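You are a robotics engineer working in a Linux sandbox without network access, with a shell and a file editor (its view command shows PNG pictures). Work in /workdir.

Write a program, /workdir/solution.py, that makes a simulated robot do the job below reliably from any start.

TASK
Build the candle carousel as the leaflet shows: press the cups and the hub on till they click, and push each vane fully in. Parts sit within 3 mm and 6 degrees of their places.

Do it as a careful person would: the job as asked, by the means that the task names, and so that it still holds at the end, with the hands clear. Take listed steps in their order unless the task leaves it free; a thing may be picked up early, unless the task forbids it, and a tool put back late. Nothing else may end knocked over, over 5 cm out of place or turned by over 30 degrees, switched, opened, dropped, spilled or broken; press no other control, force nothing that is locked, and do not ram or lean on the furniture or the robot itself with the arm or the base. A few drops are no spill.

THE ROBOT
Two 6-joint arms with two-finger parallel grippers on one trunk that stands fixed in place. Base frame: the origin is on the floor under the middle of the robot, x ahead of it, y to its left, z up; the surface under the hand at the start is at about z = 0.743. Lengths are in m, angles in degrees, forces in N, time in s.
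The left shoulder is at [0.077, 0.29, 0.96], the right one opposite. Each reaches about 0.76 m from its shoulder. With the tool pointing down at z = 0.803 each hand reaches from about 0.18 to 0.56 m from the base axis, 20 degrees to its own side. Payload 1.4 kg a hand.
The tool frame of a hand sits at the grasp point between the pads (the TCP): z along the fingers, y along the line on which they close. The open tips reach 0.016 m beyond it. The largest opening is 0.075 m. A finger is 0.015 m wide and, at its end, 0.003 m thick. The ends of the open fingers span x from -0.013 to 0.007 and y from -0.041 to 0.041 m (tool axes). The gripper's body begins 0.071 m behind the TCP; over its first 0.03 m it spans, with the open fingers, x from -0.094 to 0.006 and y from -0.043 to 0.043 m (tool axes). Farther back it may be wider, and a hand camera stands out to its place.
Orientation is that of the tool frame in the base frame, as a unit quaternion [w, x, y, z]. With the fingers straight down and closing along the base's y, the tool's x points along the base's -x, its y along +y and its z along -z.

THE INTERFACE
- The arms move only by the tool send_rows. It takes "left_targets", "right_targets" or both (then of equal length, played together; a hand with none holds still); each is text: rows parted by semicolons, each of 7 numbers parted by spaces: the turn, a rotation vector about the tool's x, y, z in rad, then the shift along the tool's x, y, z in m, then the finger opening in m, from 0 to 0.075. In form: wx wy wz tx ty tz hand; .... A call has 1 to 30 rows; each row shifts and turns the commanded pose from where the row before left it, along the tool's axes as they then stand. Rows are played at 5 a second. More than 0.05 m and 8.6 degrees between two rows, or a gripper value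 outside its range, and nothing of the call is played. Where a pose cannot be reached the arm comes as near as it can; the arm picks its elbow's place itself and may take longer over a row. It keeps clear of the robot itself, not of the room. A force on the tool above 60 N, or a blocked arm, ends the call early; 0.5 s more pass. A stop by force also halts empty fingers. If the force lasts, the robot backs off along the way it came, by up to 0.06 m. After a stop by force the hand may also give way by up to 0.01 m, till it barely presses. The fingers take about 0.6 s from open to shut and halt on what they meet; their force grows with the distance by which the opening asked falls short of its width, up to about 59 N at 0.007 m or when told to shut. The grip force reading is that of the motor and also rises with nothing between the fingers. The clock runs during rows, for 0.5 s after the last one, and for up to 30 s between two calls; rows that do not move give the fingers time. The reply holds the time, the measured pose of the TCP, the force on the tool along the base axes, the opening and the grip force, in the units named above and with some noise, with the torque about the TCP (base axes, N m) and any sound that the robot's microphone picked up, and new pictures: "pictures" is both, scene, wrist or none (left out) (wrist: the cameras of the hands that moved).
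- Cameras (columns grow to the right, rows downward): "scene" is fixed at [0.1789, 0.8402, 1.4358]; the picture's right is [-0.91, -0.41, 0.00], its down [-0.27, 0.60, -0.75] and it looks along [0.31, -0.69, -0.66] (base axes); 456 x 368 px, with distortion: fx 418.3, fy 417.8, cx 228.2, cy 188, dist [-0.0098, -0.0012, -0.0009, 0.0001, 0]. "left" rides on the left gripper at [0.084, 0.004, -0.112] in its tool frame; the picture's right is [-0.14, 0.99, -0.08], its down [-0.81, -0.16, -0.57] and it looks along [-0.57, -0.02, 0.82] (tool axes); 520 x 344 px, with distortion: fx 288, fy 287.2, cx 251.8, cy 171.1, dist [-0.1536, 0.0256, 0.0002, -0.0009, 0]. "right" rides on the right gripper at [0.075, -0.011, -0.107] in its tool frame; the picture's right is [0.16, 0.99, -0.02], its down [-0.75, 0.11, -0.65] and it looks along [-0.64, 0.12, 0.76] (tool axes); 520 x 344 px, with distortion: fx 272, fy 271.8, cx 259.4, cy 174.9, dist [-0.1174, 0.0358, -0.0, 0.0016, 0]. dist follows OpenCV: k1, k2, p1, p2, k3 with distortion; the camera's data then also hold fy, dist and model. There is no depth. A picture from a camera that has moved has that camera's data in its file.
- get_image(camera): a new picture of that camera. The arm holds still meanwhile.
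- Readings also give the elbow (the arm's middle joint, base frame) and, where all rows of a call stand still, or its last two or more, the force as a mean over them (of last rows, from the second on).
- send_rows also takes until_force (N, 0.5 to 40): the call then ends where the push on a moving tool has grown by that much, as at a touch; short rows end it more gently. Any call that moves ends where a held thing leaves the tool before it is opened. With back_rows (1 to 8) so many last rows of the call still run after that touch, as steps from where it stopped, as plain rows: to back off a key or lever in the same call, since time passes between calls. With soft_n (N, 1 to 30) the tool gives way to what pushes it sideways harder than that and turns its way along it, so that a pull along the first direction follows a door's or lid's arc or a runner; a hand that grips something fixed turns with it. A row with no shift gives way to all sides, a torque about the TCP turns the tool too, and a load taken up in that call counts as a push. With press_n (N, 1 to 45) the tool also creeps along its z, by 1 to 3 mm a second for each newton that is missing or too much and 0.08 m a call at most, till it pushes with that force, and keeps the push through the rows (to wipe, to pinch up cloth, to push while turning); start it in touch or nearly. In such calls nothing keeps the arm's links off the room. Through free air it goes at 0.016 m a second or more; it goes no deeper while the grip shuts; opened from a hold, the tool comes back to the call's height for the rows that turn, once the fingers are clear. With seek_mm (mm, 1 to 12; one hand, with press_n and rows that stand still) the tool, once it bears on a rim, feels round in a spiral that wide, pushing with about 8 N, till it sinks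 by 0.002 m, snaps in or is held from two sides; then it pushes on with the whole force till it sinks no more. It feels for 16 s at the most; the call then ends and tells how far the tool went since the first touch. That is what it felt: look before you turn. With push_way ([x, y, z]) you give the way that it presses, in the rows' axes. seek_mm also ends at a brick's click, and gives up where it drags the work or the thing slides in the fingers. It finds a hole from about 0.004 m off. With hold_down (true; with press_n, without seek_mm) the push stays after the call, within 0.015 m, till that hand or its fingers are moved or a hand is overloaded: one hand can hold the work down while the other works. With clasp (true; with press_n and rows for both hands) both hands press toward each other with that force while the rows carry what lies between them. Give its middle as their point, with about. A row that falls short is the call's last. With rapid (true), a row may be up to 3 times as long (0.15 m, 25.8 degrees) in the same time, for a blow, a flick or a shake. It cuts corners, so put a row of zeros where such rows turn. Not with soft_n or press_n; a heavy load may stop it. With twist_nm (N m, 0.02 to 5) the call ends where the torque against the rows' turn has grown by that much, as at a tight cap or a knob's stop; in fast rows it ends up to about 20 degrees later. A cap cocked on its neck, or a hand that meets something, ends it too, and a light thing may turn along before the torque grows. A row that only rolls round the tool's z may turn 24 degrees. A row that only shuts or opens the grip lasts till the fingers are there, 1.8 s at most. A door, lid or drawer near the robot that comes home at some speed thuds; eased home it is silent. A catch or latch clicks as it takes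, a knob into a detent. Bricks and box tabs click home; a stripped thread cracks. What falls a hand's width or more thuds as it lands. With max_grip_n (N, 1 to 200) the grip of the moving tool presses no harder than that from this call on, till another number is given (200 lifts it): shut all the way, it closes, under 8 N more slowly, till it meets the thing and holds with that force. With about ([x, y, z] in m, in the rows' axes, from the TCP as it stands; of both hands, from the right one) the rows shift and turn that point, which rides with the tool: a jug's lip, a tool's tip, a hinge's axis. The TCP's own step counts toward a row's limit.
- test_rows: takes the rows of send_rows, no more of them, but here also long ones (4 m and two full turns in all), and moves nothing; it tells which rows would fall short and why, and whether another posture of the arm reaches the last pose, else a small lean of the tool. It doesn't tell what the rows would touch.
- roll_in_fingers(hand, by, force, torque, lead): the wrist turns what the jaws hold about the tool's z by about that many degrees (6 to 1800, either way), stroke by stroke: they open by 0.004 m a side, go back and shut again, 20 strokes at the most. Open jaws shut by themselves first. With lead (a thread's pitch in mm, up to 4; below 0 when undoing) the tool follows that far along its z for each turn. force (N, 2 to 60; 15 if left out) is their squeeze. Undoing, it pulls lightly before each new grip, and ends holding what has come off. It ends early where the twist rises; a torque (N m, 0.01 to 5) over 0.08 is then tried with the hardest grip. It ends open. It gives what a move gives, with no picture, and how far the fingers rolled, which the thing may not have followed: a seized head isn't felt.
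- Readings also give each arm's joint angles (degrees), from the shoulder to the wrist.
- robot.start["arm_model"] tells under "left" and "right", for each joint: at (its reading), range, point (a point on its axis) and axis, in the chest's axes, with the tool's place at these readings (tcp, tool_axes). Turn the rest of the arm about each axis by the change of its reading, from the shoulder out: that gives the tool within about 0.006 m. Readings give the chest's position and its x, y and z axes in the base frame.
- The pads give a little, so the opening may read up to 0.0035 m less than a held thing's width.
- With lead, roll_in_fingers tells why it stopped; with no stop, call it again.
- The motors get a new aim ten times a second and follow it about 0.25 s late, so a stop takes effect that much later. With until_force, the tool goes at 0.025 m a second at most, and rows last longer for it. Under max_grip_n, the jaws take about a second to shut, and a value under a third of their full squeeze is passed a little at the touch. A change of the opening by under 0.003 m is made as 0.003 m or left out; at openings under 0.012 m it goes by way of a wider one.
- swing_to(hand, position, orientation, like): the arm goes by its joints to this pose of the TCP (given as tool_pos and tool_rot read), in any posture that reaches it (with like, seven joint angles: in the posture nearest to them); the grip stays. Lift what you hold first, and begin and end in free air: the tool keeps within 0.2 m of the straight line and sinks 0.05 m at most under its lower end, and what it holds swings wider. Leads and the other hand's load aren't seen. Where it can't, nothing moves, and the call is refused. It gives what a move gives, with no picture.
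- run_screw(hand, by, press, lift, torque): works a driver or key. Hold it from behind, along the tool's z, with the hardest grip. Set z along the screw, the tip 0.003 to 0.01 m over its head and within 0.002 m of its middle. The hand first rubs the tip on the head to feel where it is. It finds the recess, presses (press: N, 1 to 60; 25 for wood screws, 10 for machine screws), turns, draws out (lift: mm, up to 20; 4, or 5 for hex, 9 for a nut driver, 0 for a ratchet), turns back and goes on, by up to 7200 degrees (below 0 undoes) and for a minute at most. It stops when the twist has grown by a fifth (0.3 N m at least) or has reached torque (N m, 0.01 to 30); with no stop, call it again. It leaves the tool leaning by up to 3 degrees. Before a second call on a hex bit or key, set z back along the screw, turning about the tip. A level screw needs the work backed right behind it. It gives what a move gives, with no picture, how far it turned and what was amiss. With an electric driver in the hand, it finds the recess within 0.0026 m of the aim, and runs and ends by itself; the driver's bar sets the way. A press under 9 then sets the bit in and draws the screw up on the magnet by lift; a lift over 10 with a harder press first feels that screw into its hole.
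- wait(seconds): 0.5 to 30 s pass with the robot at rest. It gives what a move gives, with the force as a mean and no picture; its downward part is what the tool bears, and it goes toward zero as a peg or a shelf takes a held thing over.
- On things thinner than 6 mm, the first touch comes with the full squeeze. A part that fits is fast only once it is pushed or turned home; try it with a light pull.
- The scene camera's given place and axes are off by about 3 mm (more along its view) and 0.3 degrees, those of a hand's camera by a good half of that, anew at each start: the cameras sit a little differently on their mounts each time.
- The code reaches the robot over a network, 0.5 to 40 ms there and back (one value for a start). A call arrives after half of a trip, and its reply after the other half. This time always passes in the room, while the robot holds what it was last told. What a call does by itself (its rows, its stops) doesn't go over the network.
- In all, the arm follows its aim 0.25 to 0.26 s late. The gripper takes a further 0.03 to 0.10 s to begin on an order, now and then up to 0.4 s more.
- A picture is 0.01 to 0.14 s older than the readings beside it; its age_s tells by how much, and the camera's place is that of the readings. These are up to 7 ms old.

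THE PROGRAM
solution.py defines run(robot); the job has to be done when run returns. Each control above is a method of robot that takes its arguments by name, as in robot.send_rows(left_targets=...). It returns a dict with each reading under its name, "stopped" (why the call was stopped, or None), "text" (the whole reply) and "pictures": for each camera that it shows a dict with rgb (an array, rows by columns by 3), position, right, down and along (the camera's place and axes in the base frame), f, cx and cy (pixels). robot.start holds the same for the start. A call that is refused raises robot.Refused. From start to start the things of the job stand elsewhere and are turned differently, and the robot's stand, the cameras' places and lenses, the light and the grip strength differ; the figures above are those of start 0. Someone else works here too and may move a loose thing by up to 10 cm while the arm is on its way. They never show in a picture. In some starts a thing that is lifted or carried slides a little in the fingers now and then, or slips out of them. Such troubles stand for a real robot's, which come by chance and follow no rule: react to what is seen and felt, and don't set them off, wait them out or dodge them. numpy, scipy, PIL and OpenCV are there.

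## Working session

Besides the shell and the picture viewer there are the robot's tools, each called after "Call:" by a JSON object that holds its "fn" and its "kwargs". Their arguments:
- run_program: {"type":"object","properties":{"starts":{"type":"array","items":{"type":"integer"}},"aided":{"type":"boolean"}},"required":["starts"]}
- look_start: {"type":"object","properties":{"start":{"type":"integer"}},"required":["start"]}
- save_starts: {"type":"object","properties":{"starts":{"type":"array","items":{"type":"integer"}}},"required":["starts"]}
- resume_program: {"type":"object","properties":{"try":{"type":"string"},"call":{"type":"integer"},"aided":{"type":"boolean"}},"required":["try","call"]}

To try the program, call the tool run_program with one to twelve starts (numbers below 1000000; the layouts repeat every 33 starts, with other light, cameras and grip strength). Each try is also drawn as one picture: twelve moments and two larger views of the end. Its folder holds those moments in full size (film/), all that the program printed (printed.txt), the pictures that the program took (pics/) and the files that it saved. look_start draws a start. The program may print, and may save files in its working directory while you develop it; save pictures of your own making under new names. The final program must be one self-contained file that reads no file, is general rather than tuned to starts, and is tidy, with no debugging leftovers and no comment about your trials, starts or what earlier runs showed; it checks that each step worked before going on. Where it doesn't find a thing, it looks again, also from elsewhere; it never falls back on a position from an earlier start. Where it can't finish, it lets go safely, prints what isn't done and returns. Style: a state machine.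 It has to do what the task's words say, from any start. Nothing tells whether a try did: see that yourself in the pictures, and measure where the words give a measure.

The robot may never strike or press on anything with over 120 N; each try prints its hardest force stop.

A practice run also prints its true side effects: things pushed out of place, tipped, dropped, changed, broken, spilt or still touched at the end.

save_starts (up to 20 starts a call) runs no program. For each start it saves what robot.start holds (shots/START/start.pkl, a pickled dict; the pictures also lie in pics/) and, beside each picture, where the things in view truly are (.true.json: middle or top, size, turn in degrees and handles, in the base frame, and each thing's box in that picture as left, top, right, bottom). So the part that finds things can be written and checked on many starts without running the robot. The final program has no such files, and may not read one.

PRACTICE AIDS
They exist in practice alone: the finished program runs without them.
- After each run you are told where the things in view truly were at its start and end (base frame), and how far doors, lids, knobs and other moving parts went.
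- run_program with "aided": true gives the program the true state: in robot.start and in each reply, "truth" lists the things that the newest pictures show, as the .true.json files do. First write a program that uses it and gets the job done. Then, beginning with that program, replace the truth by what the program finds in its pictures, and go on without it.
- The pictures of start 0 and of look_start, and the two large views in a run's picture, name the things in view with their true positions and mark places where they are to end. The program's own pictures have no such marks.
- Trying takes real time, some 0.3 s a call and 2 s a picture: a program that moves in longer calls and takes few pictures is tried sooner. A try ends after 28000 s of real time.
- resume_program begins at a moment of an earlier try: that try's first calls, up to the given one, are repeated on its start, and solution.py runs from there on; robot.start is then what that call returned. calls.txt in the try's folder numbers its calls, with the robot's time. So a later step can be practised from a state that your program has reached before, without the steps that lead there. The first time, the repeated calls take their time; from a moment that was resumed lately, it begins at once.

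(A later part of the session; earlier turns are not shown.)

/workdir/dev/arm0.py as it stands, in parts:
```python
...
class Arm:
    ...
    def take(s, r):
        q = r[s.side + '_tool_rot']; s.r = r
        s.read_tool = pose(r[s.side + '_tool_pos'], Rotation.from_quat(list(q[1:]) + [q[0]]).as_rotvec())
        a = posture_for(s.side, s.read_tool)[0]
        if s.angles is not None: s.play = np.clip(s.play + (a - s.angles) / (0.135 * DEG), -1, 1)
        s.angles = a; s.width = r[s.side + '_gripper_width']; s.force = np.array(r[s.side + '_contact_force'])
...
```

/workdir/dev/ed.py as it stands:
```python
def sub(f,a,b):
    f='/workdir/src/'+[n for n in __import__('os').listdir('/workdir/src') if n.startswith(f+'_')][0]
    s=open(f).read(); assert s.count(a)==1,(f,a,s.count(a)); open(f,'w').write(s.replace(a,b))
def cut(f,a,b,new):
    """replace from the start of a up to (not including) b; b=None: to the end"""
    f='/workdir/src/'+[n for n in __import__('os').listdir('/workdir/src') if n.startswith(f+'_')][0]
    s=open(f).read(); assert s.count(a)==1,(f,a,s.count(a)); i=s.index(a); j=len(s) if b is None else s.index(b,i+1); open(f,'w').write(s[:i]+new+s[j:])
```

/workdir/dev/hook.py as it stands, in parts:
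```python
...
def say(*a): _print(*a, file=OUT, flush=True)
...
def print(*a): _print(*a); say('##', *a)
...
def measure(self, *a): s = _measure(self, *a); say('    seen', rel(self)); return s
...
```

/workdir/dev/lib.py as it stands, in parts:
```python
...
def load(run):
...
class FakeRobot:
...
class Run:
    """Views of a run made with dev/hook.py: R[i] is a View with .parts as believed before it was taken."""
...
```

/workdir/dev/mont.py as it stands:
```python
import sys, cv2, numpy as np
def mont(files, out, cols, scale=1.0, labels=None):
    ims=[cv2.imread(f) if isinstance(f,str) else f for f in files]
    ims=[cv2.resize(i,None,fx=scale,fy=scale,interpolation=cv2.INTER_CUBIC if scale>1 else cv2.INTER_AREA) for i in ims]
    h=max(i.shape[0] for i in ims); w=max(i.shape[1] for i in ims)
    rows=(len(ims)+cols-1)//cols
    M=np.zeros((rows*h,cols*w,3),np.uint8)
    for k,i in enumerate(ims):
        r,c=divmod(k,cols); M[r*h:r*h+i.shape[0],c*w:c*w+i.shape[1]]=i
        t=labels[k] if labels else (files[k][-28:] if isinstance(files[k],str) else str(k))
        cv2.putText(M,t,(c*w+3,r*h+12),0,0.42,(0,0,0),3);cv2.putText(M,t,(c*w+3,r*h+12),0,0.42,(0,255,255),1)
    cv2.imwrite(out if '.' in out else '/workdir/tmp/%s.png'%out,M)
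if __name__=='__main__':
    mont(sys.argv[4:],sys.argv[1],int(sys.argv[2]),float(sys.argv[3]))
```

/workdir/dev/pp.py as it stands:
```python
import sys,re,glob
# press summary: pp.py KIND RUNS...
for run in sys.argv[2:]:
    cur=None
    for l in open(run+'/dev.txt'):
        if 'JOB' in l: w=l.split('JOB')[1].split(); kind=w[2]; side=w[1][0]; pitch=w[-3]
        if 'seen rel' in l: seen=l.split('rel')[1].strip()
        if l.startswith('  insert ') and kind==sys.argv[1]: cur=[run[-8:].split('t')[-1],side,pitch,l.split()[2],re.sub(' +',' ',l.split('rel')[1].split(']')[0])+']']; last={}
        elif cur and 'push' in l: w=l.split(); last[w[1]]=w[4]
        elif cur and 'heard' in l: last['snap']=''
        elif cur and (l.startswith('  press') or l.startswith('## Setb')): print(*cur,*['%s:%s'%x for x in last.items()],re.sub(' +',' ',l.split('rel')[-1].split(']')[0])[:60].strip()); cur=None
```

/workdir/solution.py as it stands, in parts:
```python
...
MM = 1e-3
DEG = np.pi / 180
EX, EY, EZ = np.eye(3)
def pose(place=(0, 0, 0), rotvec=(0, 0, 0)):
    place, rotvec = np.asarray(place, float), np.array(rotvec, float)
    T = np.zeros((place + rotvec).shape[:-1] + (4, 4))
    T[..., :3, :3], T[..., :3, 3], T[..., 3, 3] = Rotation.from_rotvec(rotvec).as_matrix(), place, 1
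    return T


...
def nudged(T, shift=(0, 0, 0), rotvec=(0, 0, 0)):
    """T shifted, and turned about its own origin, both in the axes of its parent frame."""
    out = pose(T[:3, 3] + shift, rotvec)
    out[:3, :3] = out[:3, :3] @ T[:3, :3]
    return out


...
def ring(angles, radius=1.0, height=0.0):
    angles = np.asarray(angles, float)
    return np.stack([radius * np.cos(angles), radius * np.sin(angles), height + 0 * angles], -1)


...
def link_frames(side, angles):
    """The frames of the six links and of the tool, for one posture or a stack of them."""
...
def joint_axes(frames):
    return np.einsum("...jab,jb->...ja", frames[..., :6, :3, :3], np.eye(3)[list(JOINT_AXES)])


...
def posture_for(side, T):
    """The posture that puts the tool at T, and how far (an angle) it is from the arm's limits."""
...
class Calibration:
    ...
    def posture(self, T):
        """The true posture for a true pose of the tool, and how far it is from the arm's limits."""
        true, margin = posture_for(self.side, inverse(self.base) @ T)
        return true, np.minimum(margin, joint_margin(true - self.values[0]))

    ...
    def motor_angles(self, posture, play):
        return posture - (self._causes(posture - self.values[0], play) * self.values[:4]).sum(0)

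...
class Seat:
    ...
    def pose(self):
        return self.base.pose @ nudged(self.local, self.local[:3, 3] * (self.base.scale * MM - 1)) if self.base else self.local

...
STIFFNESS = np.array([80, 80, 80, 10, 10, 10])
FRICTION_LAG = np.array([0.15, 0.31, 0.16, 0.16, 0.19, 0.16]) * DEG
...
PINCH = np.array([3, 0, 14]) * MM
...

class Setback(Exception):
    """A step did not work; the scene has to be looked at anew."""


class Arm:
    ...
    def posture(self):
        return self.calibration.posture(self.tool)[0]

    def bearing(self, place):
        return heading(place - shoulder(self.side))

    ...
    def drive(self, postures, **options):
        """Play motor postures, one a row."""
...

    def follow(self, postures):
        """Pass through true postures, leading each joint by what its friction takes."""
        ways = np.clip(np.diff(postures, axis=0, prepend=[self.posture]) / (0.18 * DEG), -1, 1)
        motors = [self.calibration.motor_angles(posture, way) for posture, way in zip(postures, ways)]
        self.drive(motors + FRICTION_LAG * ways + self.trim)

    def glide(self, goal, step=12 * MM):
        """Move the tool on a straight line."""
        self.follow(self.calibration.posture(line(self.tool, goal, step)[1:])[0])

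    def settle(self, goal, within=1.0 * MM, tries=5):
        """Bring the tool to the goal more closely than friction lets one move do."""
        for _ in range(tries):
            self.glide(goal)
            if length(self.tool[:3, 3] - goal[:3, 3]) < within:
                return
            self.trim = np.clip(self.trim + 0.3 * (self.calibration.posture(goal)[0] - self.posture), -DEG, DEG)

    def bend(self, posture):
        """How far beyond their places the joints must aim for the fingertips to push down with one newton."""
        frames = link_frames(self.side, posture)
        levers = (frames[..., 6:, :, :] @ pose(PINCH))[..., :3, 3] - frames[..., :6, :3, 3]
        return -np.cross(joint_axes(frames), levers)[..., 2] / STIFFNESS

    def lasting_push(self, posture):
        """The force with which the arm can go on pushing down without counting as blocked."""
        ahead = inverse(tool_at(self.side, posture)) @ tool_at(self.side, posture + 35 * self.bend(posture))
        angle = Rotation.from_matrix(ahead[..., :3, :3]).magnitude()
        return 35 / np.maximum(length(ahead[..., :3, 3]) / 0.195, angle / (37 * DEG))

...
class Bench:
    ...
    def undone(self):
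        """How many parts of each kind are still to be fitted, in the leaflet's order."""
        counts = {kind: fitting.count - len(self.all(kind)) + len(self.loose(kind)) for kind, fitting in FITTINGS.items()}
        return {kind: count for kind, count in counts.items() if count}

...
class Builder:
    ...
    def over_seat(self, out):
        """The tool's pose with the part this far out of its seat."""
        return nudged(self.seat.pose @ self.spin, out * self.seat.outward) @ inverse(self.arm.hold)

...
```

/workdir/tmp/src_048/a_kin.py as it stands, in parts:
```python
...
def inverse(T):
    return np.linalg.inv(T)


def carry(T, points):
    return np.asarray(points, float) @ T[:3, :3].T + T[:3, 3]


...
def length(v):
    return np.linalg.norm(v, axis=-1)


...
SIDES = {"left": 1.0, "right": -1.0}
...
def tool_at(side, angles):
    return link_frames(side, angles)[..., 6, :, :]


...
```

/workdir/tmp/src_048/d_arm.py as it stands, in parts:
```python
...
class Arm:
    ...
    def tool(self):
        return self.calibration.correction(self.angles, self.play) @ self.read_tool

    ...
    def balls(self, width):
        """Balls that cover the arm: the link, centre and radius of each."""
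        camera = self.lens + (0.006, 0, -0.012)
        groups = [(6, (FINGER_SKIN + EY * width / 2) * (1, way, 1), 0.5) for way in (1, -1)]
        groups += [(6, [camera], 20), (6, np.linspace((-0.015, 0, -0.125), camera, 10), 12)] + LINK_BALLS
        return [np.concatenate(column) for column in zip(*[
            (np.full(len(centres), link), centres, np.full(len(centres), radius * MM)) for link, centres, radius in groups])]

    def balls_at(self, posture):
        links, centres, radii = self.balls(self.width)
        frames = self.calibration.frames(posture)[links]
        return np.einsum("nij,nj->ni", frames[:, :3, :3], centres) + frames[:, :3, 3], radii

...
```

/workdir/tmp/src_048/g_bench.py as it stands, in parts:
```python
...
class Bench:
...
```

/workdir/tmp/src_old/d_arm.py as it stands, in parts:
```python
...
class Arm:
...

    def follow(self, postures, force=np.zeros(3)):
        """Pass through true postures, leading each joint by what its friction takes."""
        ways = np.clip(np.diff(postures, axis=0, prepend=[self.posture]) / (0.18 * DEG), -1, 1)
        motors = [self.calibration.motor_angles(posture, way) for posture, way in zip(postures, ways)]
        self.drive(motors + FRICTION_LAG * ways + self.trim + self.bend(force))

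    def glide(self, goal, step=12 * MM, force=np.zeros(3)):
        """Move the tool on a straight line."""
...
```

```bash
cd /workdir/dev && cat > _e.py <<'EOF'
from ed import *
cut('d', '    def follow(self, postures):', '    def glide(', '''    def follow(self, postures, force=np.zeros(3)):
        """Pass through true postures, leading each joint by what its friction and a push with this force take."""
        ways = np.clip(np.diff(postures, axis=0, prepend=[self.posture]) / (0.18 * DEG), -1, 1)
        motors = [self.calibration.motor_angles(posture, way) for posture, way in zip(postures, ways)]
        self.drive(motors + FRICTION_LAG * ways + self.trim + self.bend(postures, force))

''')
cut('d', '    def bend(self, posture):', '    def lasting_push', '''    def bend(self, posture, force=-EZ):
        """How far beyond their places the joints must aim for the fingertips to push with this force."""
        frames = link_frames(self.side, posture)
        levers = (frames[..., 6:, :, :] @ pose(PINCH))[..., :3, 3] - frames[..., :6, :3, 3]
        return np.cross(joint_axes(frames), levers) @ force / STIFFNESS

    def rub(self, at, force, shifts):
        """Keep up a light push while the tool is drawn aside by one shift a row."""
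        self.follow(self.calibration.posture(pose(shifts) @ at)[0], force)

''')
sub('d', '''class Setback(Exception):''', '''def strokes(size, count=50):
    """Shifts to and fro in the xy plane, which turn through all directions and grow to this size."""
    steps = np.arange(count)
    return ring(0.15 * steps, np.interp(steps, (0, count - 5, count - 1), (0.25, 1, 0)) * size * np.sin(0.8 * steps))


class Setback(Exception):''')
EOF
python _e.py; cd ..; cat > dev/x5.py <<'EOF'

LOG = open('settle.pkl', 'wb')
_follow = Arm.follow
def follow(self, postures, *a):
    before = self.angles; _follow(self, postures, *a)
    pickle.dump((sys._getframe(1).f_code.co_name, sys._getframe(2).f_code.co_name, self.side, self.held and self.held.kind, len(postures), before, posture_for(self.side, self.aim)[0], self.angles, postures[-1] - self.posture, self.trim), LOG); LOG.flush()
Arm.follow = follow
def sway(b, F, A):
    at = b.over_seat(b.seat.depth); u = ring(b.arm.bearing(b.part.place) + 90 * DEG); P = []
    for s in (1, -1): b.arm.rub(at, -F * EZ, np.outer(np.linspace(0 if s > 0 else -1, 1, 4 if s > 0 else 7)[1:], s * A * MM * u)); P.append(b.part.place)
    b.arm.rub(at, -F * EZ, np.zeros((2, 3)))
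    return (P[0] - P[1]) @ u / MM
_insert = Builder.insert
def insert(self):
    arm, seat = self.arm, self.seat; rnd = np.random.default_rng(NOW['calls']); base, hold = seat.base.pose, arm.hold
    for off, F, rub in [(0, 2, 0), (4, 2, 0), (2, 1.5, 1), (2.5, 2, 1), (3, 1.5, 1), (3.5, 2, 1), (7, 1.5, 0)]:
        a = rnd.uniform(0, 7) if rub else arm.bearing(self.part.place); seat.base.pose = nudged(base, ring(a, off * MM)); arm.hold = hold
        arm.settle(self.over_seat(seat.depth + 3 * MM), 0.6 * MM); arm.glide(self.over_seat(seat.depth - 4 * MM), 1.5 * MM); p0 = self.part.place - (seat.mouth - ring(a, off * MM))
        if rub: arm.rub(self.over_seat(seat.depth), -F * EZ, strokes(12 * MM))
        p1 = self.part.place - (seat.mouth - ring(a, off * MM)); s = sway(self, F, 10); p2 = self.part.place - (seat.mouth - ring(a, off * MM))
        say('TRIAL', arm.side, off, F, rub, p0 / MM, p1 / MM, 'sway %.1f' % s, p2 / MM)
        seat.base.pose = base; arm.glide(nudged(arm.tool, 8 * MM * EZ), 3 * MM)
    arm.settle(self.over_seat(seat.depth + 3 * MM), 0.6 * MM); self.measure(1.5); arm.settle(self.over_seat(seat.depth + 3 * MM), 0.6 * MM)
    return _insert(self)
Builder.insert = insert
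_choose = Builder.choose
def choose(self):
    NOW['B'] = self
    return None if self.bench.undone().get('cup', 0) <= 2 else _choose(self)
Builder.choose = choose
EOF
cat src/*.py dev/hook.py dev/x5.py > solution.py
```

```text
(no output)
```

Call:
{"fn": "run_program", "kwargs": {"starts": [101,106], "aided": true}}

```text
start 101: the program ran to its end; ended at 712 s after 496 calls; force stops 0; side effects: none; picture: runs/052_start101/film.png
truly, at the start (base frame, m): carousel foot middle [0.541, -0.006, 0.77], turned -59.0 degrees; carousel spindle middle [0.702, -0.21, 0.834], turned -30.0 degrees; little fir middle [0.348, -0.013, 0.764], turned -100.0 degrees; little fir middle [0.335, 0.467, 0.764], turned -26.0 degrees; little fir middle [0.407, -0.216, 0.764], turned 100.0 degrees; red candle middle [0.503, -0.345, 0.767], turned -61.0 degrees; red candle middle [0.307, 0.418, 0.767], turned -96.0 degrees; red candle middle [0.495, -0.181, 0.767], turned 128.0 degrees; red candle middle [0.324, -0.057, 0.767], turned -178.0 degrees; fan vane middle [0.456, 0.336, 0.75], turned -74.0 degrees; fan vane middle [0.518, 0.353, 0.75], turned -74.0 degrees; fan vane middle [0.58, 0.371, 0.75], turned -74.0 degrees; fan vane middle [0.489, 0.218, 0.75], turned -74.0 degrees; fan vane middle [0.551, 0.236, 0.75], turned -74.0 degrees; fan vane middle [0.613, 0.253, 0.75], turned -74.0 degrees; candle cup middle [0.441, -0.302, 0.747], turned 102.0 degrees
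truly, at the end (base frame, m): carousel foot middle [0.443, -0.084, 0.77], turned -76.0 degrees; carousel spindle middle [0.702, -0.21, 0.834], turned -30.0 degrees; little fir middle [0.345, -0.01, 0.764], turned -98.0 degrees; little fir middle [0.335, 0.467, 0.764], turned -26.0 degrees; little fir middle [0.407, -0.216, 0.764], turned 100.0 degrees; red candle middle [0.503, -0.345, 0.767], turned -61.0 degrees; red candle middle [0.307, 0.418, 0.767], turned -96.0 degrees; red candle middle [0.319, 0.069, 0.767], turned 168.0 degrees; red candle middle [0.324, -0.057, 0.767], turned -178.0 degrees; fan vane middle [0.456, 0.336, 0.75], turned -74.0 degrees; fan vane middle [0.518, 0.353, 0.75], turned -74.0 degrees; fan vane middle [0.58, 0.371, 0.75], turned -74.0 degrees; fan vane middle [0.489, 0.218, 0.75], turned -74.0 degrees; fan vane middle [0.551, 0.236, 0.75], turned -74.0 degrees; fan vane middle [0.613, 0.253, 0.75], turned -74.0 degrees; candle cup middle [0.487, -0.23, 0.747], turned 103.0 degrees
Setback in 'approach': a cup is not where it was
The cup did not go home; trying again.
The cup did not go home; trying again.
Setback in 'insert': right hand out of reach, approached as far as the arm can
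Setback in 'recover': swing_to was refused: it found no way there; nothing moved
Setback in 'recover': swing_to was refused: it found no way there; nothing moved
Setback in 'recover': swing_to was refused: it found no way there; nothing moved
Setback in 'recover': swing_to was refused: it found no way there; nothing moved
Setback in 'recover': swing_to was refused: it found no way there; nothing moved
Setback in 'recover': swing_to was refused: it found no way there; nothing moved
Setback in 'recover': swing_to was refused: it found no way there; nothing moved
Setback in 'recover': swing_to was refused: it found no way there; nothing moved
Setback in 'recover': swing_to was refused: it found no way there; nothing moved
Setback in 'recover': swing_to was refused: it found no way there; nothing moved
Setback in 'recover': swing_to was refused: it found no way there; nothing moved
Not done: 4 x cup not fitted, 4 x candle not fitted, 1 x spindle not fitted, 3 x fir not fitted, 1 x hub not fitted, 6 x vane not fitted.

start 106: the program ran to its end; ended at 777 s after 549 calls; force stops 0; side effects: none; picture: runs/052_start106/film.png
truly, at the start (base frame, m): carousel foot middle [0.471, 0.018, 0.767], turned -75.0 degrees; carousel spindle middle [0.524, -0.269, 0.829], turned -46.0 degrees; little fir middle [0.498, -0.163, 0.761], turned 50.0 degrees; little fir middle [0.378, -0.345, 0.761], turned -170.0 degrees; little fir middle [0.326, 0.527, 0.761], turned 172.0 degrees; red candle middle [0.327, -0.41, 0.764], turned -50.0 degrees; red candle middle [0.388, 0.47, 0.764], turned -146.0 degrees; red candle middle [0.607, -0.053, 0.764], turned 76.0 degrees; red candle middle [0.646, 0.476, 0.764], turned -123.0 degrees; fan vane middle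 [0.452, 0.338, 0.748], turned -81.0 degrees; fan vane middle [0.51, 0.347, 0.748], turned -81.0 degrees; fan vane middle [0.568, 0.356, 0.748], turned -81.0 degrees; fan vane middle [0.473, 0.205, 0.748], turned -81.0 degrees; fan vane middle [0.531, 0.214, 0.748], turned -81.0 degrees; fan vane middle [0.59, 0.224, 0.748], turned -81.0 degrees; candle cup middle [0.217, -0.313, 0.745], turned 142.0 degrees
truly, at the end (base frame, m): carousel foot middle [0.36, -0.07, 0.767], turned -51.0 degrees; carousel spindle middle [0.524, -0.269, 0.829], turned -46.0 degrees; little fir middle [0.498, -0.163, 0.761], turned 50.0 degrees; little fir middle [0.378, -0.345, 0.761], turned -170.0 degrees; little fir middle [0.326, 0.527, 0.761], turned 172.0 degrees; red candle middle [0.327, -0.41, 0.764], turned -50.0 degrees; red candle middle [0.388, 0.47, 0.764], turned -146.0 degrees; red candle middle [0.607, -0.053, 0.764], turned 76.0 degrees; red candle middle [0.646, 0.476, 0.764], turned -123.0 degrees; fan vane middle [0.452, 0.338, 0.748], turned -81.0 degrees; fan vane middle [0.51, 0.347, 0.748], turned -81.0 degrees; fan vane middle [0.568, 0.356, 0.748], turned -81.0 degrees; fan vane middle [0.473, 0.205, 0.748], turned -81.0 degrees; fan vane middle [0.531, 0.214, 0.748], turned -81.0 degrees; fan vane middle [0.59, 0.224, 0.748], turned -81.0 degrees; candle cup middle [0.217, -0.313, 0.745], turned 142.0 degrees
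A cup is fitted.
The cup did not go home; trying again.
A cup is fitted.
Not done: 2 x cup not fitted, 4 x candle not fitted, 1 x spindle not fitted, 3 x fir not fitted, 1 x hub not fitted, 6 x vane not fitted.
```

```bash
cd /workdir; for s in 101 106; do grep "TRIAL\|JOB\|##\|!!" runs/052_start$s/dev.txt | sed 's/  */ /g' | cut -c1-200; done;  python dev/pp.py cup runs/052_start*
```

```text
choose t102 c88 JOB carry right candle [ 496. -181. 732.8] -> [320. 70. 735.1] pitch 29 cost 0.0
choose t158 c116 JOB slide right foot [541.6 -5.5 735.1] -> [460. -90. 735.1] turn -3 pitch 29 cost 0.0
choose t195 c139 JOB carry right cup [ 441.4 -302.6 732.7] -> [ 435.2 -170.8 751.2] pitch 21 cost 0.1
## Setback in 'approach': a cup is not where it was
choose t265 c173 JOB carry right cup [ 440.7 -416.1 732.4] -> [ 435.2 -170.8 751.2] pitch 29 cost 0.1
TRIAL right 0 2 0 [1.2 0. 0. ] [1.2 0. 0. ] sway 2.4 [-1.1 1.4 -0.8]
TRIAL right 4 2 0 [5.4 1.8 1.6] [5.4 1.8 1.6] sway 16.3 [ 6.3 -1.2 1.2]
TRIAL right 2 1.5 1 [-0.3 0.7 -0.8] [-3.9 -0.4 -0.5] sway 2.3 [-4.1 -1.1 -1.5]
TRIAL right 2.5 2 1 [1. 2.7 1.5] [-4.8 -0.4 -0.5] sway 2.5 [-4.6 -0.3 -1.2]
TRIAL right 3 1.5 1 [-2.7 -0.8 0.8] [-6.3 -1.2 -0.1] sway 2.3 [-6.9 -0.5 -1.2]
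TRIAL right 3.5 2 1 [ 2.8 -2.7 1.2] [-3.7 -2.9 -5.4] sway 20.0 [-3.2 -6.2 -5.1]
TRIAL right 7 1.5 0 [ 8.1 3.2 -4.3] [ 8.1 3.2 -4.3] sway 21.3 [ 1.6 -1. -5.4]
## The cup did not go home; trying again.
TRIAL right 0 2 0 [ 0.3 0. -0.7] [ 0.3 0. -0.7] sway 2.1 [-0.9 1.1 -1.1]
TRIAL right 4 2 0 [6. 2.1 1.4] [6. 2.1 1.4] sway 10.8 [ 6.6 -0.3 1.3]
TRIAL right 2 1.5 1 [ 2.7 -0.2 1.4] [-0.5 0.8 -0.3] sway 2.2 [-0.7 1. -0.7]
TRIAL right 2.5 2 1 [-0.2 -1.4 1.6] [-2.8 1.5 -0.4] sway 2.0 [-3.2 1.7 -0.9]
TRIAL right 3 1.5 1 [ 2.6 -1.7 1.3] [-1.5 -3. -3.4] sway 16.3 [-2.4 -5.5 -4.1]
TRIAL right 3.5 2 1 [ 0.5 -2.8 -4.1] [-3.7 -3.9 -5.9] sway 17.6 [-4.8 -5.9 -6.3]
TRIAL right 7 1.5 0 [ 7.7 2.6 -3.7] [ 7.7 2.6 -3.7] sway 20.8 [ 4.1 0.4 -3.9]
## The cup did not go home; trying again.
 !! 697.3 {'right hand out of reach, approached as far as the arm can': 'row 1 (row 1: the arm would meet the other arm; short by 0.008 m and 1.0 degrees)'}
## Setback in 'insert': right hand out of reach, approached as far as the arm can
## Setback in 'recover': swing_to was refused: it found no way there; nothing moved
## Setback in 'recover': swing_to was refused: it found no way there; nothing moved
## Setback in 'recover': swing_to was refused: it found no way there; nothing moved
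## Setback in 'recover': swing_to was refused: it found no way there; nothing moved
## Setback in 'recover': swing_to was refused: it found no way there; nothing moved
## Setback in 'recover': swing_to was refused: it found no way there; nothing moved
## Setback in 'recover': swing_to was refused: it found no way there; nothing moved
## Setback in 'recover': swing_to was refused: it found no way there; nothing moved
## Setback in 'recover': swing_to was refused: it found no way there; nothing moved
## Setback in 'recover': swing_to was refused: it found no way there; nothing moved
## Setback in 'recover': swing_to was refused: it found no way there; nothing moved
## Not done: 4 x cup not fitted, 4 x candle not fitted, 1 x spindle not fitted, 3 x fir not fitted, 1 x hub not fitted, 6 x vane not fitted.
choose t101 c88 JOB carry left cup [330.9 -27.1 731.7] -> [480. 480. 735.3] pitch 29 cost 0.0
choose t161 c118 JOB slide right foot [472.5 18.7 735.3] -> [360. -50. 735.3] turn 25 pitch 29 cost 0.0
choose t203 c142 JOB carry left cup [480.2 480.3 734.4] -> [375.2 33.7 749.2] pitch 21 cost 0.1
TRIAL left 0 2 0 [ 0.3 -0. 0.6] [ 0.3 -0. 0.6] sway 2.6 [0.5 0.3 0.1]
TRIAL left 4 2 0 [ 4.5 -3.6 1.1] [ 4.5 -3.6 1.1] sway 11.4 [ 1.8 -4.9 1.1]
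TRIAL left 2 1.5 1 [-0. -0.9 0.4] [-0.1 -0.5 0.8] sway 2.5 [ 0.1 -0.4 0.8]
TRIAL left 2.5 2 1 [ 1.5 -2.9 1.2] [ 0.5 -1.6 0.7] sway 2.6 [ 0.6 -1.5 0.5]
TRIAL left 3 1.5 1 [ 0.6 -2.3 0.6] [-0.8 -2.4 0.8] sway 2.4 [-1. -2.4 0.4]
TRIAL left 3.5 2 1 [0.7 3. 1.5] [-0.1 -0.3 0.4] sway 2.6 [0.4 0.3 0.9]
TRIAL left 7 1.5 0 [ 6.6 -5.4 1.2] [ 6.6 -5.4 1.2] sway 15.3 [ 3.5 -6.8 1.1]
 !! 395.7 {'heard': 'snap'}
## A cup is fitted.
choose t403 c283 JOB carry right cup [ 395.1 -183.4 734. ] -> [ 345.2 -135.4 750.3] pitch 29 cost 0.0
TRIAL right 0 2 0 [0.1 0.8 0.9] [0.1 0.8 0.9] sway 2.4 [0.5 0. 0.9]
TRIAL right 4 2 0 [6.2 3.4 2.3] [6.2 3.4 2.3] sway 14.0 [6.2 0.5 2.4]
TRIAL right 2 1.5 1 [ 3. -0.6 2. ] [ 0.4 -0.4 1.4] sway 2.9 [ 0.4 -0.8 1.1]
TRIAL right 2.5 2 1 [ 2.9 -0.3 1.8] [ 1.5 -0.6 1.3] sway 2.6 [ 1.2 -0.6 0.7]
TRIAL right 3 1.5 1 [0.4 0.7 1.1] [-1.6 -0.3 1.5] sway 2.4 [-1.5 -0.3 1.2]
TRIAL right 3.5 2 1 [ 3.5 -1.7 2. ] [ 1.7 -2.9 2.2] sway 6.0 [ 1.8 -3. 0.9]
TRIAL right 7 1.5 0 [8.5 4.2 2.2] [8.5 4.2 2.2] sway 12.2 [ 2.6 0.7 -3.6]
## The cup did not go home; trying again.
TRIAL right 0 2 0 [0.5 0.6 1.1] [0.5 0.6 1.1] sway 2.3 [0.5 0.4 1.3]
TRIAL right 4 2 0 [5. 2.3 2. ] [5. 2.3 2. ] sway 11.1 [ 7.2 -0.7 2.4]
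TRIAL right 2 1.5 1 [ 1.1 -0.1 1. ] [-0. -0.7 1.5] sway 2.8 [-0.1 -1.3 1.4]
TRIAL right 2.5 2 1 [ 0.4 -1.4 1. ] [ 0.3 -1.7 1.4] sway 2.8 [ 0.3 -1.7 1.1]
TRIAL right 3 1.5 1 [-1.6 1.7 2.5] [-0.2 -0.1 1.5] sway 2.3 [ 0.1 -0.4 1.3]
TRIAL right 3.5 2 1 [ 3.4 -2. 2.2] [-1.2 -3.4 1.1] sway 2.6 [-0.9 -4.1 1. ]
TRIAL right 7 1.5 0 [7.4 3.8 2.3] [7.4 3.8 2.3] sway 17.3 [ 9.2 -0.5 -2.2]
 !! 769.8 {'heard': 'snap'}
## A cup is fitted.
## Not done: 2 x cup not fitted, 4 x candle not fitted, 1 x spindle not fitted, 3 x fir not fitted, 1 x hub not fitted, 6 x vane not fitted.
101 r 29 c291  [0. 0.3 0.8] 5:-0.6 12:-1.8 20:-2.9 28:-5.7 35:-10.1 42:-11.3 48:-12.2 54:-13.1 [-0.6 1.9 -0.6
101 r 29 c421  [ 0.8 -0.3 10.4] 5:10.3 12:9.2 20:8.0 28:5.7 35:1.2 42:0.3 48:-0.4 54:-1.3 [ 1. -0.6 10.1
106 l 21 c258  [ 0.7 -0.8 7.5] 5:6.7 12:5.5 20:4.5 28:-0.1 35:-7.2 snap: [-0.3 0.3 -0.7
106 r 29 c400  [1.9 0.6 8.1] 5:7.5 12:7.0 20:6.0 28:4.1 35:0.7 42:-0.1 48:-0.7 54:-1.0 [ 1. -0.7 8.
106 r 29 c527  [0.7 0.9 7.2] 5:7.2 12:5.5 20:4.0 28:0.3 35:-7.2 snap: [ 0.9 -0.5 -0.2
```

```bash
cd /workdir/dev
grep -n "!! 697" -B14 ../runs/052_start101/dev.txt | sed 's/  */ /g' | cut -c1-200; tail -32 ../runs/052_start101/calls.txt | head -12; cat > _q.py <<'EOF'
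from lib import *
R = Run('052_start101'); n = len(R); B = Bench(FakeRobot(2))
for i in (n - 2, n - 1):
    v = R[i]; A = [a for a in B.arms if a.side == v.side][0]; A.calibration = R.cals[v.side]; A.angles, A.read_tool, A.width, A.play = v.angles, v.read_tool, v.width, v.play; A.lens = carry(inverse(v.tool), v.eye)
    print(v.side, v.tool[:3, 3], v.angles / DEG, v.width, A.calibration.values[0] / DEG)
(c0, r0), (c1, r1) = [A.balls_at(A.posture) for A in B.arms]
G = length(c0[:, None] - c1) - r0[:, None] - r1; i, j = np.unravel_index(G.argmin(), G.shape); print('gap', G.min(), [(A.balls(A.width)[0][k], A.balls(A.width)[1][k], A.balls(A.width)[2][k]) for A, k in zip(B.arms, (i, j))])
(c0, r0), (c1, r1) = [A.balls_at(A.angles) for A in B.arms]; c0 = carry(inverse(B.arms[0].calibration.base), c0); c1 = carry(inverse(B.arms[1].calibration.base), c1)
G = length(c0[:, None] - c1) - r0[:, None] - r1; i, j = np.unravel_index(G.argmin(), G.shape); print('read gap', G.min(), [(A.balls(A.width)[0][k], A.balls(A.width)[1][k], A.balls(A.width)[2][k]) for A, k in zip(B.arms, (i, j))])
EOF
OMP_NUM_THREADS=1 python _q.py; ls ../runs/052_start101/film
```

```text
150- back_out t673 c449 
151- fit likeness [70] foot 0.31 [-0.7 1.7 1.5] [ 1.1 1.8 -1.8]
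152- fit likeness [71] foot 0.29 [-0.5 1.3 0.6] [ 0.5 0.9 -0.8]
153- fit check_hold [70, 71] cup 0.58 [-1.9 1.6 -0.8] [1. 0.7 0.3]
154- fit check_hold [70, 71] cup 0.57 [-2. 1.7 -0.9] [1. 0.8 0.2]
155- fit check_hold [70, 71] cup 0.53 [-1.2 1.9 16.9] [3.8 5.3 0.1]
156- fit check_hold [70, 71] cup 0.16 [ 4.5 -0.5 -5.7] [ 0.5 0.5 -0.1]
157- fit sight [70, 71] foot 0.75 [-4.8 5.3 1.8] [ 0. 0. -3.]
158- sight t680 c454 rel [ 7.7 -5.1 35.8] [2.6 1.2 2.8]
159- fit measure [72, 73] foot 0.73 [-0.4 0.2 0.1] [-0. 0. -0.1] cup 0.57 [0.1 0.9 0.4] [0.5 0. 0.4]
160- seen rel [ 0.9 0.6 19.2] [ 0.7 -0.1 0.3]
161- fit measure [74, 75] foot 0.74 [-0.3 0.4 0.1] [ 0. -0. -0.] cup 0.54 [0.2 0. 0.1] [ 0.1 -0.3 -0.1]
162- seen rel [-0.2 -0.6 11.1] [ 0. -0. -0.2]
163- align t691 c472 rel [-0.6 0.1 9.3] [-0. 0. 0.]
164: !! 697.3 {'right hand out of reach, approached as far as the arm can': 'row 1 (row 1: the arm would meet the other arm; short by 0.008 m and 1.0 degrees)'}
454 679.7 s get_image
455 681.2 s send_rows
456 682.0 s send_rows
457 682.9 s send_rows
458 683.6 s send_rows
459 683.6 s get_image
460 684.3 s send_rows
461 684.3 s get_image
462 685.3 s send_rows
463 686.0 s send_rows
464 686.7 s send_rows
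465 686.7 s get_image
right [ 0.4  -0.16  0.79] [ 29.18  28.78  23.33  30.57 -27.2   77.16] 0.0221 [ 0.18  0.22 -0.08  0.46 -0.03 -3.21]
left [ 0.41 -0.05  0.83] [-33.19  38.06  13.52  -1.98 -51.33  46.1 ] 0.0749 [-0.05  0.59  0.17  2.67 -0.86  0.32]
gap 0.012463866247945037 [(np.int64(6), array([-0.09,  0.04, -0.08]), np.float64(0.014)), (np.int64(3), array([0.07, 0.  , 0.08]), np.float64(0.04))]
read gap 0.0003483348603006767 [(np.int64(6), array([-0.09,  0.04, -0.07]), np.float64(0.0005)), (np.int64(3), array([0.07, 0.  , 0.08]), np.float64(0.04))]
00_0s.png
01_26s.png
02_52s.png
03_84s.png
04_125s.png
05_165s.png
06_214s.png
07_294s.png
08_364s.png
09_477s.png
10_589s.png
11_712s.png
```

```bash
cd /workdir/dev && cat > _q.py <<'EOF'
from lib import *
for run in ('052_start101', '052_start106'):
    f = open(f'/workdir/runs/{run}/settle.pkl', 'rb'); L = []
    while True:
        try: L.append(pickle.load(f))
        except EOFError: break
    for side in SIDES:
        M = [l for l in L if l[2] == side and l[1] == 'settle']
        if not M: continue
        before, aim, after, err, trim = [np.array([l[k] for l in M]) / DEG for k in range(5, 10)]
        print(run, side, len(M))
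        for j in range(6):
            mv = after[:, j] - before[:, j]; lag = aim[:, j] - after[:, j]
            f = lambda m: '%2d %.2f+-%.2f' % (m.sum(), lag[m].mean(), lag[m].std()) if m.any() else ''
            st = abs(mv) <= .08
            print('  J%d' % (j + 1), 'up', f(mv > .08), ' down', f(mv < -.08), ' still', f(st), 'range %.2f %.2f' % (lag[st].min(), lag[st].max()), ' err %.2f' % err[:, j].std())
        n = 0; out = []
        for l in L:
            if l[2] == side and l[1] == 'settle':
                T = tool_at(side, [l[7], l[7] + l[8]]); out.append('%.1f' % (length((T[1] - T[0])[:3, 3]) * 1000))
            elif out and out[-1] != '|': out.append('|')
        print(' '.join(out))
EOF
OMP_NUM_THREADS=1 python _q.py; grep -B3 -A40 "JOB carry .* spindle" ../runs/048_start103/dev.txt | grep "seen\|align\|sight\|JOB\|insert" | sed 's/  */ /g' | cut -c1-150 | head -20
```

```text
052_start101 right 99
  J1 up 33 0.07+-0.18  down 21 -0.15+-0.12  still 45 -0.07+-0.13 range -0.38 0.18  err 0.10
  J2 up 33 0.31+-0.24  down 20 -0.19+-0.25  still 46 0.08+-0.34 range -0.72 0.80  err 0.16
  J3 up 35 -0.11+-0.26  down 26 -0.41+-0.28  still 38 -0.32+-0.46 range -1.19 0.61  err 0.28
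  J4 up 28 0.39+-0.27  down 44 0.06+-0.38  still 27 0.31+-0.49 range -0.71 1.02  err 0.28
  J5 up 20 0.16+-0.18  down 30 -0.09+-0.17  still 49 0.12+-0.23 range -0.38 0.69  err 0.12
  J6 up 39 0.22+-0.25  down 26 -0.04+-0.20  still 34 0.07+-0.23 range -0.38 0.65  err 0.17
2.8 0.8 | 1.1 | 1.3 1.0 | 2.1 2.1 2.1 | 1.0 0.6 | 3.1 2.8 1.9 0.2 1.0 1.9 1.7 1.7 0.5 1.0 1.1 1.3 0.6 | 0.2 | 2.2 1.2 1.2 1.0 0.6 | 1.9 0.4 | 0.9 0.9 0.9 1.4 0.4 | 1.5 1.4 0.7 1.4 1.0 | 2.7 0.4 | 0.3 1.0 0.5 | 2.1 1.4 0.3 1.5 1.9 0.4 0.8 0.5 | 1.8 1.1 0.9 0.9 0.8 | 0.7 1.0 0.6 | 0.4 | 1.2 1.9 0.8 0.9 0.7 | 1.3 1.2 1.2 1.2 1.0 | 0.4 | 1.4 1.5 1.4 1.7 1.7 3.1 1.8 1.3 1.3 1.2 | 3.6 2.6 0.3 1.2 0.9 1.5 2.5 1.8 0.7 0.8 0.8 0.6 0.7 0.8 0.7 |
052_start106 left 41
  J1 up 11 0.12+-0.12  down  8 -0.07+-0.09  still 22 0.07+-0.10 range -0.12 0.20  err 0.07
  J2 up 14 0.31+-0.12  down  6 -0.30+-0.20  still 21 -0.06+-0.20 range -0.47 0.55  err 0.10
  J3 up 12 0.09+-0.21  down 15 -0.24+-0.18  still 14 0.20+-0.34 range -0.38 0.68  err 0.19
  J4 up 12 -0.06+-0.16  down 17 -0.33+-0.23  still 12 -0.33+-0.27 range -0.71 -0.01  err 0.18
  J5 up 10 0.11+-0.14  down 12 -0.10+-0.16  still 19 0.02+-0.12 range -0.17 0.27  err 0.10
  J6 up 10 0.11+-0.16  down 10 -0.01+-0.11  still 21 0.10+-0.27 range -0.32 0.53  err 0.12
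2.4 0.8 | 3.4 1.5 | 2.1 0.7 | 1.1 0.3 2.6 0.9 0.8 0.9 0.9 0.9 0.9 0.8 0.8 0.8 | 2.1 1.5 0.4 | 0.6 | 0.6 0.6 0.6 0.6 | 0.7 1.0 0.7 0.8 0.7 | 2.0 0.5 | 1.0 1.1 1.0 0.6 1.0 | 0.3 0.7 0.6 |
052_start106 right 79
  J1 up 27 0.10+-0.12  down 21 -0.11+-0.14  still 31 -0.06+-0.20 range -0.56 0.23  err 0.10
  J2 up 26 0.29+-0.13  down  8 -0.30+-0.21  still 45 -0.15+-0.30 range -0.98 0.47  err 0.13
  J3 up 21 0.18+-0.20  down 26 -0.14+-0.21  still 32 0.13+-0.25 range -0.45 0.61  err 0.17
  J4 up 21 -0.00+-0.27  down 35 -0.24+-0.37  still 23 -0.22+-0.31 range -0.62 0.72  err 0.26
  J5 up 13 0.23+-0.21  down 27 -0.03+-0.15  still 39 0.13+-0.29 range -0.38 0.73  err 0.14
  J6 up 26 0.07+-0.17  down 24 -0.15+-0.20  still 29 -0.00+-0.30 range -0.77 0.57  err 0.15
1.8 1.0 | 2.8 2.8 2.6 | 1.2 0.7 | 1.6 0.8 1.3 0.8 0.8 1.7 1.4 0.6 0.7 0.7 0.7 0.6 | 0.5 | 1.8 0.4 | 1.0 0.5 | 0.8 0.4 | 1.1 0.8 0.7 0.7 0.7 | 1.3 1.4 0.6 0.2 | 1.1 2.1 0.8 1.0 0.8 1.0 1.0 0.3 | 1.4 1.7 2.1 1.8 0.9 0.5 0.5 | 0.6 | 0.8 0.8 1.0 0.5 | 0.7 0.5 | 1.3 0.8 0.6 0.6 0.6 | 1.5 0.9 0.6 0.7 0.7 | 2.2 0.9 0.4 | 0.7 0.7 0.7 0.6 0.9 1.7 1.1 0.7 0.7 |
 seen rel [-0.1 0.2 -1.6] [-0.6 -0.8 0.3]
choose t798 c662 JOB carry right spindle [607.8 -98.5 749.7] -> [389.5 43.5 774.4] pitch 37 cost 0.1
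 fit sight [156, 157] foot 0.62 [ 2.7 -2.2 -0.6] [ 0. 0. -0.2]
 sight t837 c688 rel [-11.9 -5.7 77.3] [-1.7 1.6 0.7]
 seen rel [-5.3 -6.1 58.5] [-1. 1.3 -0.3]
 seen rel [ 0.1 -0.6 56.6] [0.1 0. 0.3]
 align t848 c706 rel [-1.7 -2.8 54.8] [-0.4 0.3 0. ]
 insert t852 c710 rel [ 1. -0.2 52.5] [ 0.1 -0.2 0. ]
 fit sight [162, 163] foot 0.50 [ 2.8 -3.2 -1.9] [-0. 0. 0.1]
 sight t874 c724 rel [-2. 2.4 87.6] [-0. 0. -0.1]
 seen rel [-1.2 -3.6 63.5] [-0.1 0.3 0.1]
```

```bash
cd /workdir && grep -n "JOB\|##\|grasp\|confirm" runs/048_start101/dev.txt | sed 's/  */ /g' | cut -c1-150 | sed -n 1,75p
```

```text
2:choose t102 c88 JOB carry right candle [ 495.8 -179.9 733.8] -> [320. 70. 736.5] pitch 29 cost 0.0
3: fit confirm [28] candle 0.84 [ 0.2 0.3 -0.2] [ 0. 0. -0.]
4: fit confirm [28, 29] candle 0.92 [-0. 0.2 0.3] [ 0. 0. -0.]
5: fit confirm [28, 29, 30] candle 0.93 [-0.2 -0. 0.1] [ 0. 0. -0.]
7: grasp t137 c101 width 16.6 of 17.4
20: fit confirm [33, 34] candle 0.94 [ 0.4 -0.6 -2.2] [0. 0. 0.]
22:choose t160 c117 JOB slide right foot [540.9 -4.6 736.5] -> [460. -90. 736.5] turn -3 pitch 29 cost 0.0
23: fit confirm [35] foot 0.76 [-1.3 0.4 -0.4] [ 0. 0. -0.6]
24: fit confirm [35, 36] foot 0.75 [ 0.5 0.2 -0.4] [0. 0. 0.3]
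25: fit confirm [35, 36, 37] foot 0.75 [ 0. -0.3 -0.4] [0. 0. 0.2]
27: grasp t180 c132 width 5.2 of 5.2
31: fit confirm [38, 39] foot 0.77 [-0. 0.8 -0. ] [0. 0. 0.1]
33:choose t199 c141 JOB carry right cup [ 441.1 -301.5 733.5] -> [ 434.8 -171.4 752.1] pitch 21 cost 0.1
34: fit confirm [40] cup 0.64 [ 2.7 0.1 -1.4] [ 0. 0. -0.]
35: fit confirm [40, 41] cup 0.63 [ 0.6 0.1 -0.8] [ 0. 0. -0.]
36: fit confirm [40, 41, 42] cup 0.62 [-0.1 0. 0.1] [ 0. 0. -0.]
38: grasp t217 c156 width 22.6 of 22.2
70:## A cup is fitted.
72:choose t267 c202 JOB carry right cup [ 584.2 -276.2 734.8] -> [376.4 -63.7 752.3] pitch 21 cost 0.1
73: fit confirm [51] cup 0.64 [ 2.3 -0.1 -2.1] [ 0. 0. -0.]
74: fit confirm [51, 52] cup 0.63 [ 0.5 0.5 -1. ] [ 0. 0. -0.]
75: fit confirm [51, 52, 53] cup 0.61 [-0. 0.1 -0.1] [ 0. 0. -0.]
77:## Setback in 'grasp': the fingers did not close on the cup as they should
80:choose t342 c242 JOB carry right cup [ 533.8 -270.9 734.6] -> [376.4 -63.7 752.3] pitch 29 cost 0.1
81: fit confirm [60] cup 0.63 [ 1.8 0. -1.7] [0. 0. 0.]
82: fit confirm [60, 61] cup 0.55 [ 0.5 -0.2 -0.3] [0. 0. 0.]
83: fit confirm [60, 61, 62] cup 0.52 [0.1 0.2 0. ] [0. 0. 0.]
85: grasp t379 c254 width 22.4 of 22.2
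115:## A cup is fitted.
117:choose t425 c295 JOB carry right cup [ 440.9 -414.5 733.1] -> [484.7 -6.5 752.8] pitch 13 cost 0.2
118: fit confirm [71] cup 0.63 [ 3. -0.6 -2.1] [ 0. 0. -0.]
119: fit confirm [71, 72] cup 0.62 [ 0.4 -0.1 -0.8] [ 0. 0. -0.]
120: fit confirm [71, 72, 73] cup 0.63 [-0.2 0.3 0.4] [ 0. 0. -0.]
122:## Setback in 'grasp': the fingers did not close on the cup as they should
125:choose t502 c335 JOB carry right cup [ 441.9 -413.7 734. ] -> [484.7 -6.5 752.8] pitch 13 cost 0.2
126: fit confirm [80] cup 0.63 [ 1.5 -0.8 -1.7] [ 0. 0. -0.]
127: fit confirm [80, 81] cup 0.63 [ 0.4 -0. -1.2] [ 0. 0. -0.]
128: fit confirm [80, 81, 82] cup 0.64 [ 0. 0. -0.2] [ 0. 0. -0.]
130: grasp t540 c350 width 22.1 of 22.2
164:## A cup is fitted.
166:choose t603 c407 JOB carry right cup [ 586.9 -276.6 734.2] -> [ 543.9 -113.7 752.5] pitch 21 cost 0.1
167: fit confirm [95] cup 0.64 [ 1.9 0.2 -2.2] [0. 0. 0.]
168: fit confirm [95, 96] cup 0.63 [ 0.4 -0.1 -0.5] [0. 0. 0.]
169: fit confirm [95, 96, 97] cup 0.59 [0.1 0.2 0.1] [0. 0. 0.]
171: grasp t618 c422 width 22.4 of 22.2
222:## The cup did not go home; trying again.
264:## Setback in 'press': stopped in row 3 (right hand): the force on the tool passed its limit at 86 N (the readings are from after the stop); the c
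273:## Setback in 'sight': a foot is not where it was
334:## The cup did not go home; trying again.
351: fit confirm [135, 136] cup 0.08 [-1.6 -6.2 -0.7] [ 0. 0. -0.]
353:## Setback in 'review': a cup is not where it was
356:choose t993 c691 JOB carry right cup [ 418.9 -409.4 734.6] -> [ 537.1 -111.5 754.8] pitch 13 cost 0.3
357: fit confirm [143] cup 0.67 [ 1.7 -0.7 -2.2] [0. 0. 0.]
358: fit confirm [143, 144] cup 0.66 [ 0.6 -0. -1.3] [0. 0. 0.]
359: fit confirm [143, 144, 145] cup 0.66 [-0. 0.2 -0.1] [0. 0. 0.]
361:## Setback in 'grasp': the fingers did not close on the cup as they should
364:choose t1086 c730 JOB carry right cup [ 418.5 -403.8 734.4] -> [ 537.1 -111.5 754.8] pitch 13 cost 0.6
365: fit confirm [152] cup 0.62 [ 1.6 -0.4 -1.9] [ 0. 0. -0.]
366: fit confirm [152, 153] cup 0.64 [ 0.6 -0.4 -1.5] [ 0. 0. -0.]
367: fit confirm [152, 153, 154] cup 0.65 [ 0.3 0.1 -0.3] [ 0. 0. -0.]
369:## Setback in 'grasp': the fingers did not close on the cup as they should
372:choose t1180 c770 JOB carry right cup [ 417.7 -398. 734.3] -> [ 537.1 -111.5 754.8] pitch 13 cost 0.5
373: fit confirm [161] cup 0.65 [ 2.5 -0.4 -2.8] [ 0. 0. -0.]
374: fit confirm [161, 162] cup 0.66 [ 0.2 -0.4 -1.1] [ 0. 0. -0.]
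375: fit confirm [161, 162, 163] cup 0.65 [ 0.2 -0. 0. ] [ 0. 0. -0.]
377:## Setback in 'grasp': the fingers did not close on the cup as they should
380:choose t1272 c809 JOB carry right cup [ 417.4 -397.5 734.4] -> [ 537.1 -111.5 754.8] pitch 13 cost 0.4
381: fit confirm [170] cup 0.62 [ 2.1 -0.6 -2.6] [0. 0. 0.]
382: fit confirm [170, 171] cup 0.65 [ 0.6 0.1 -1.3] [0. 0. 0.]
383: fit confirm [170, 171, 172] cup 0.64 [-0.2 0.2 0.2] [0. 0. 0.]
385: grasp t1306 c824 width 22.4 of 22.2
419:## A cup is fitted.
421:choose t1364 c882 JOB carry right candle [320.4 69.4 734.4] -> [371.6 -62. 766.1] pitch 29 cost 0.0
422: fit confirm [185] candle 0.86 [ 0. 0.1 -0.3] [0. 0. 0.]
423: fit confirm [185, 186] candle 0.92 [ 0.3 0. -0.3] [0. 0. 0.]
```

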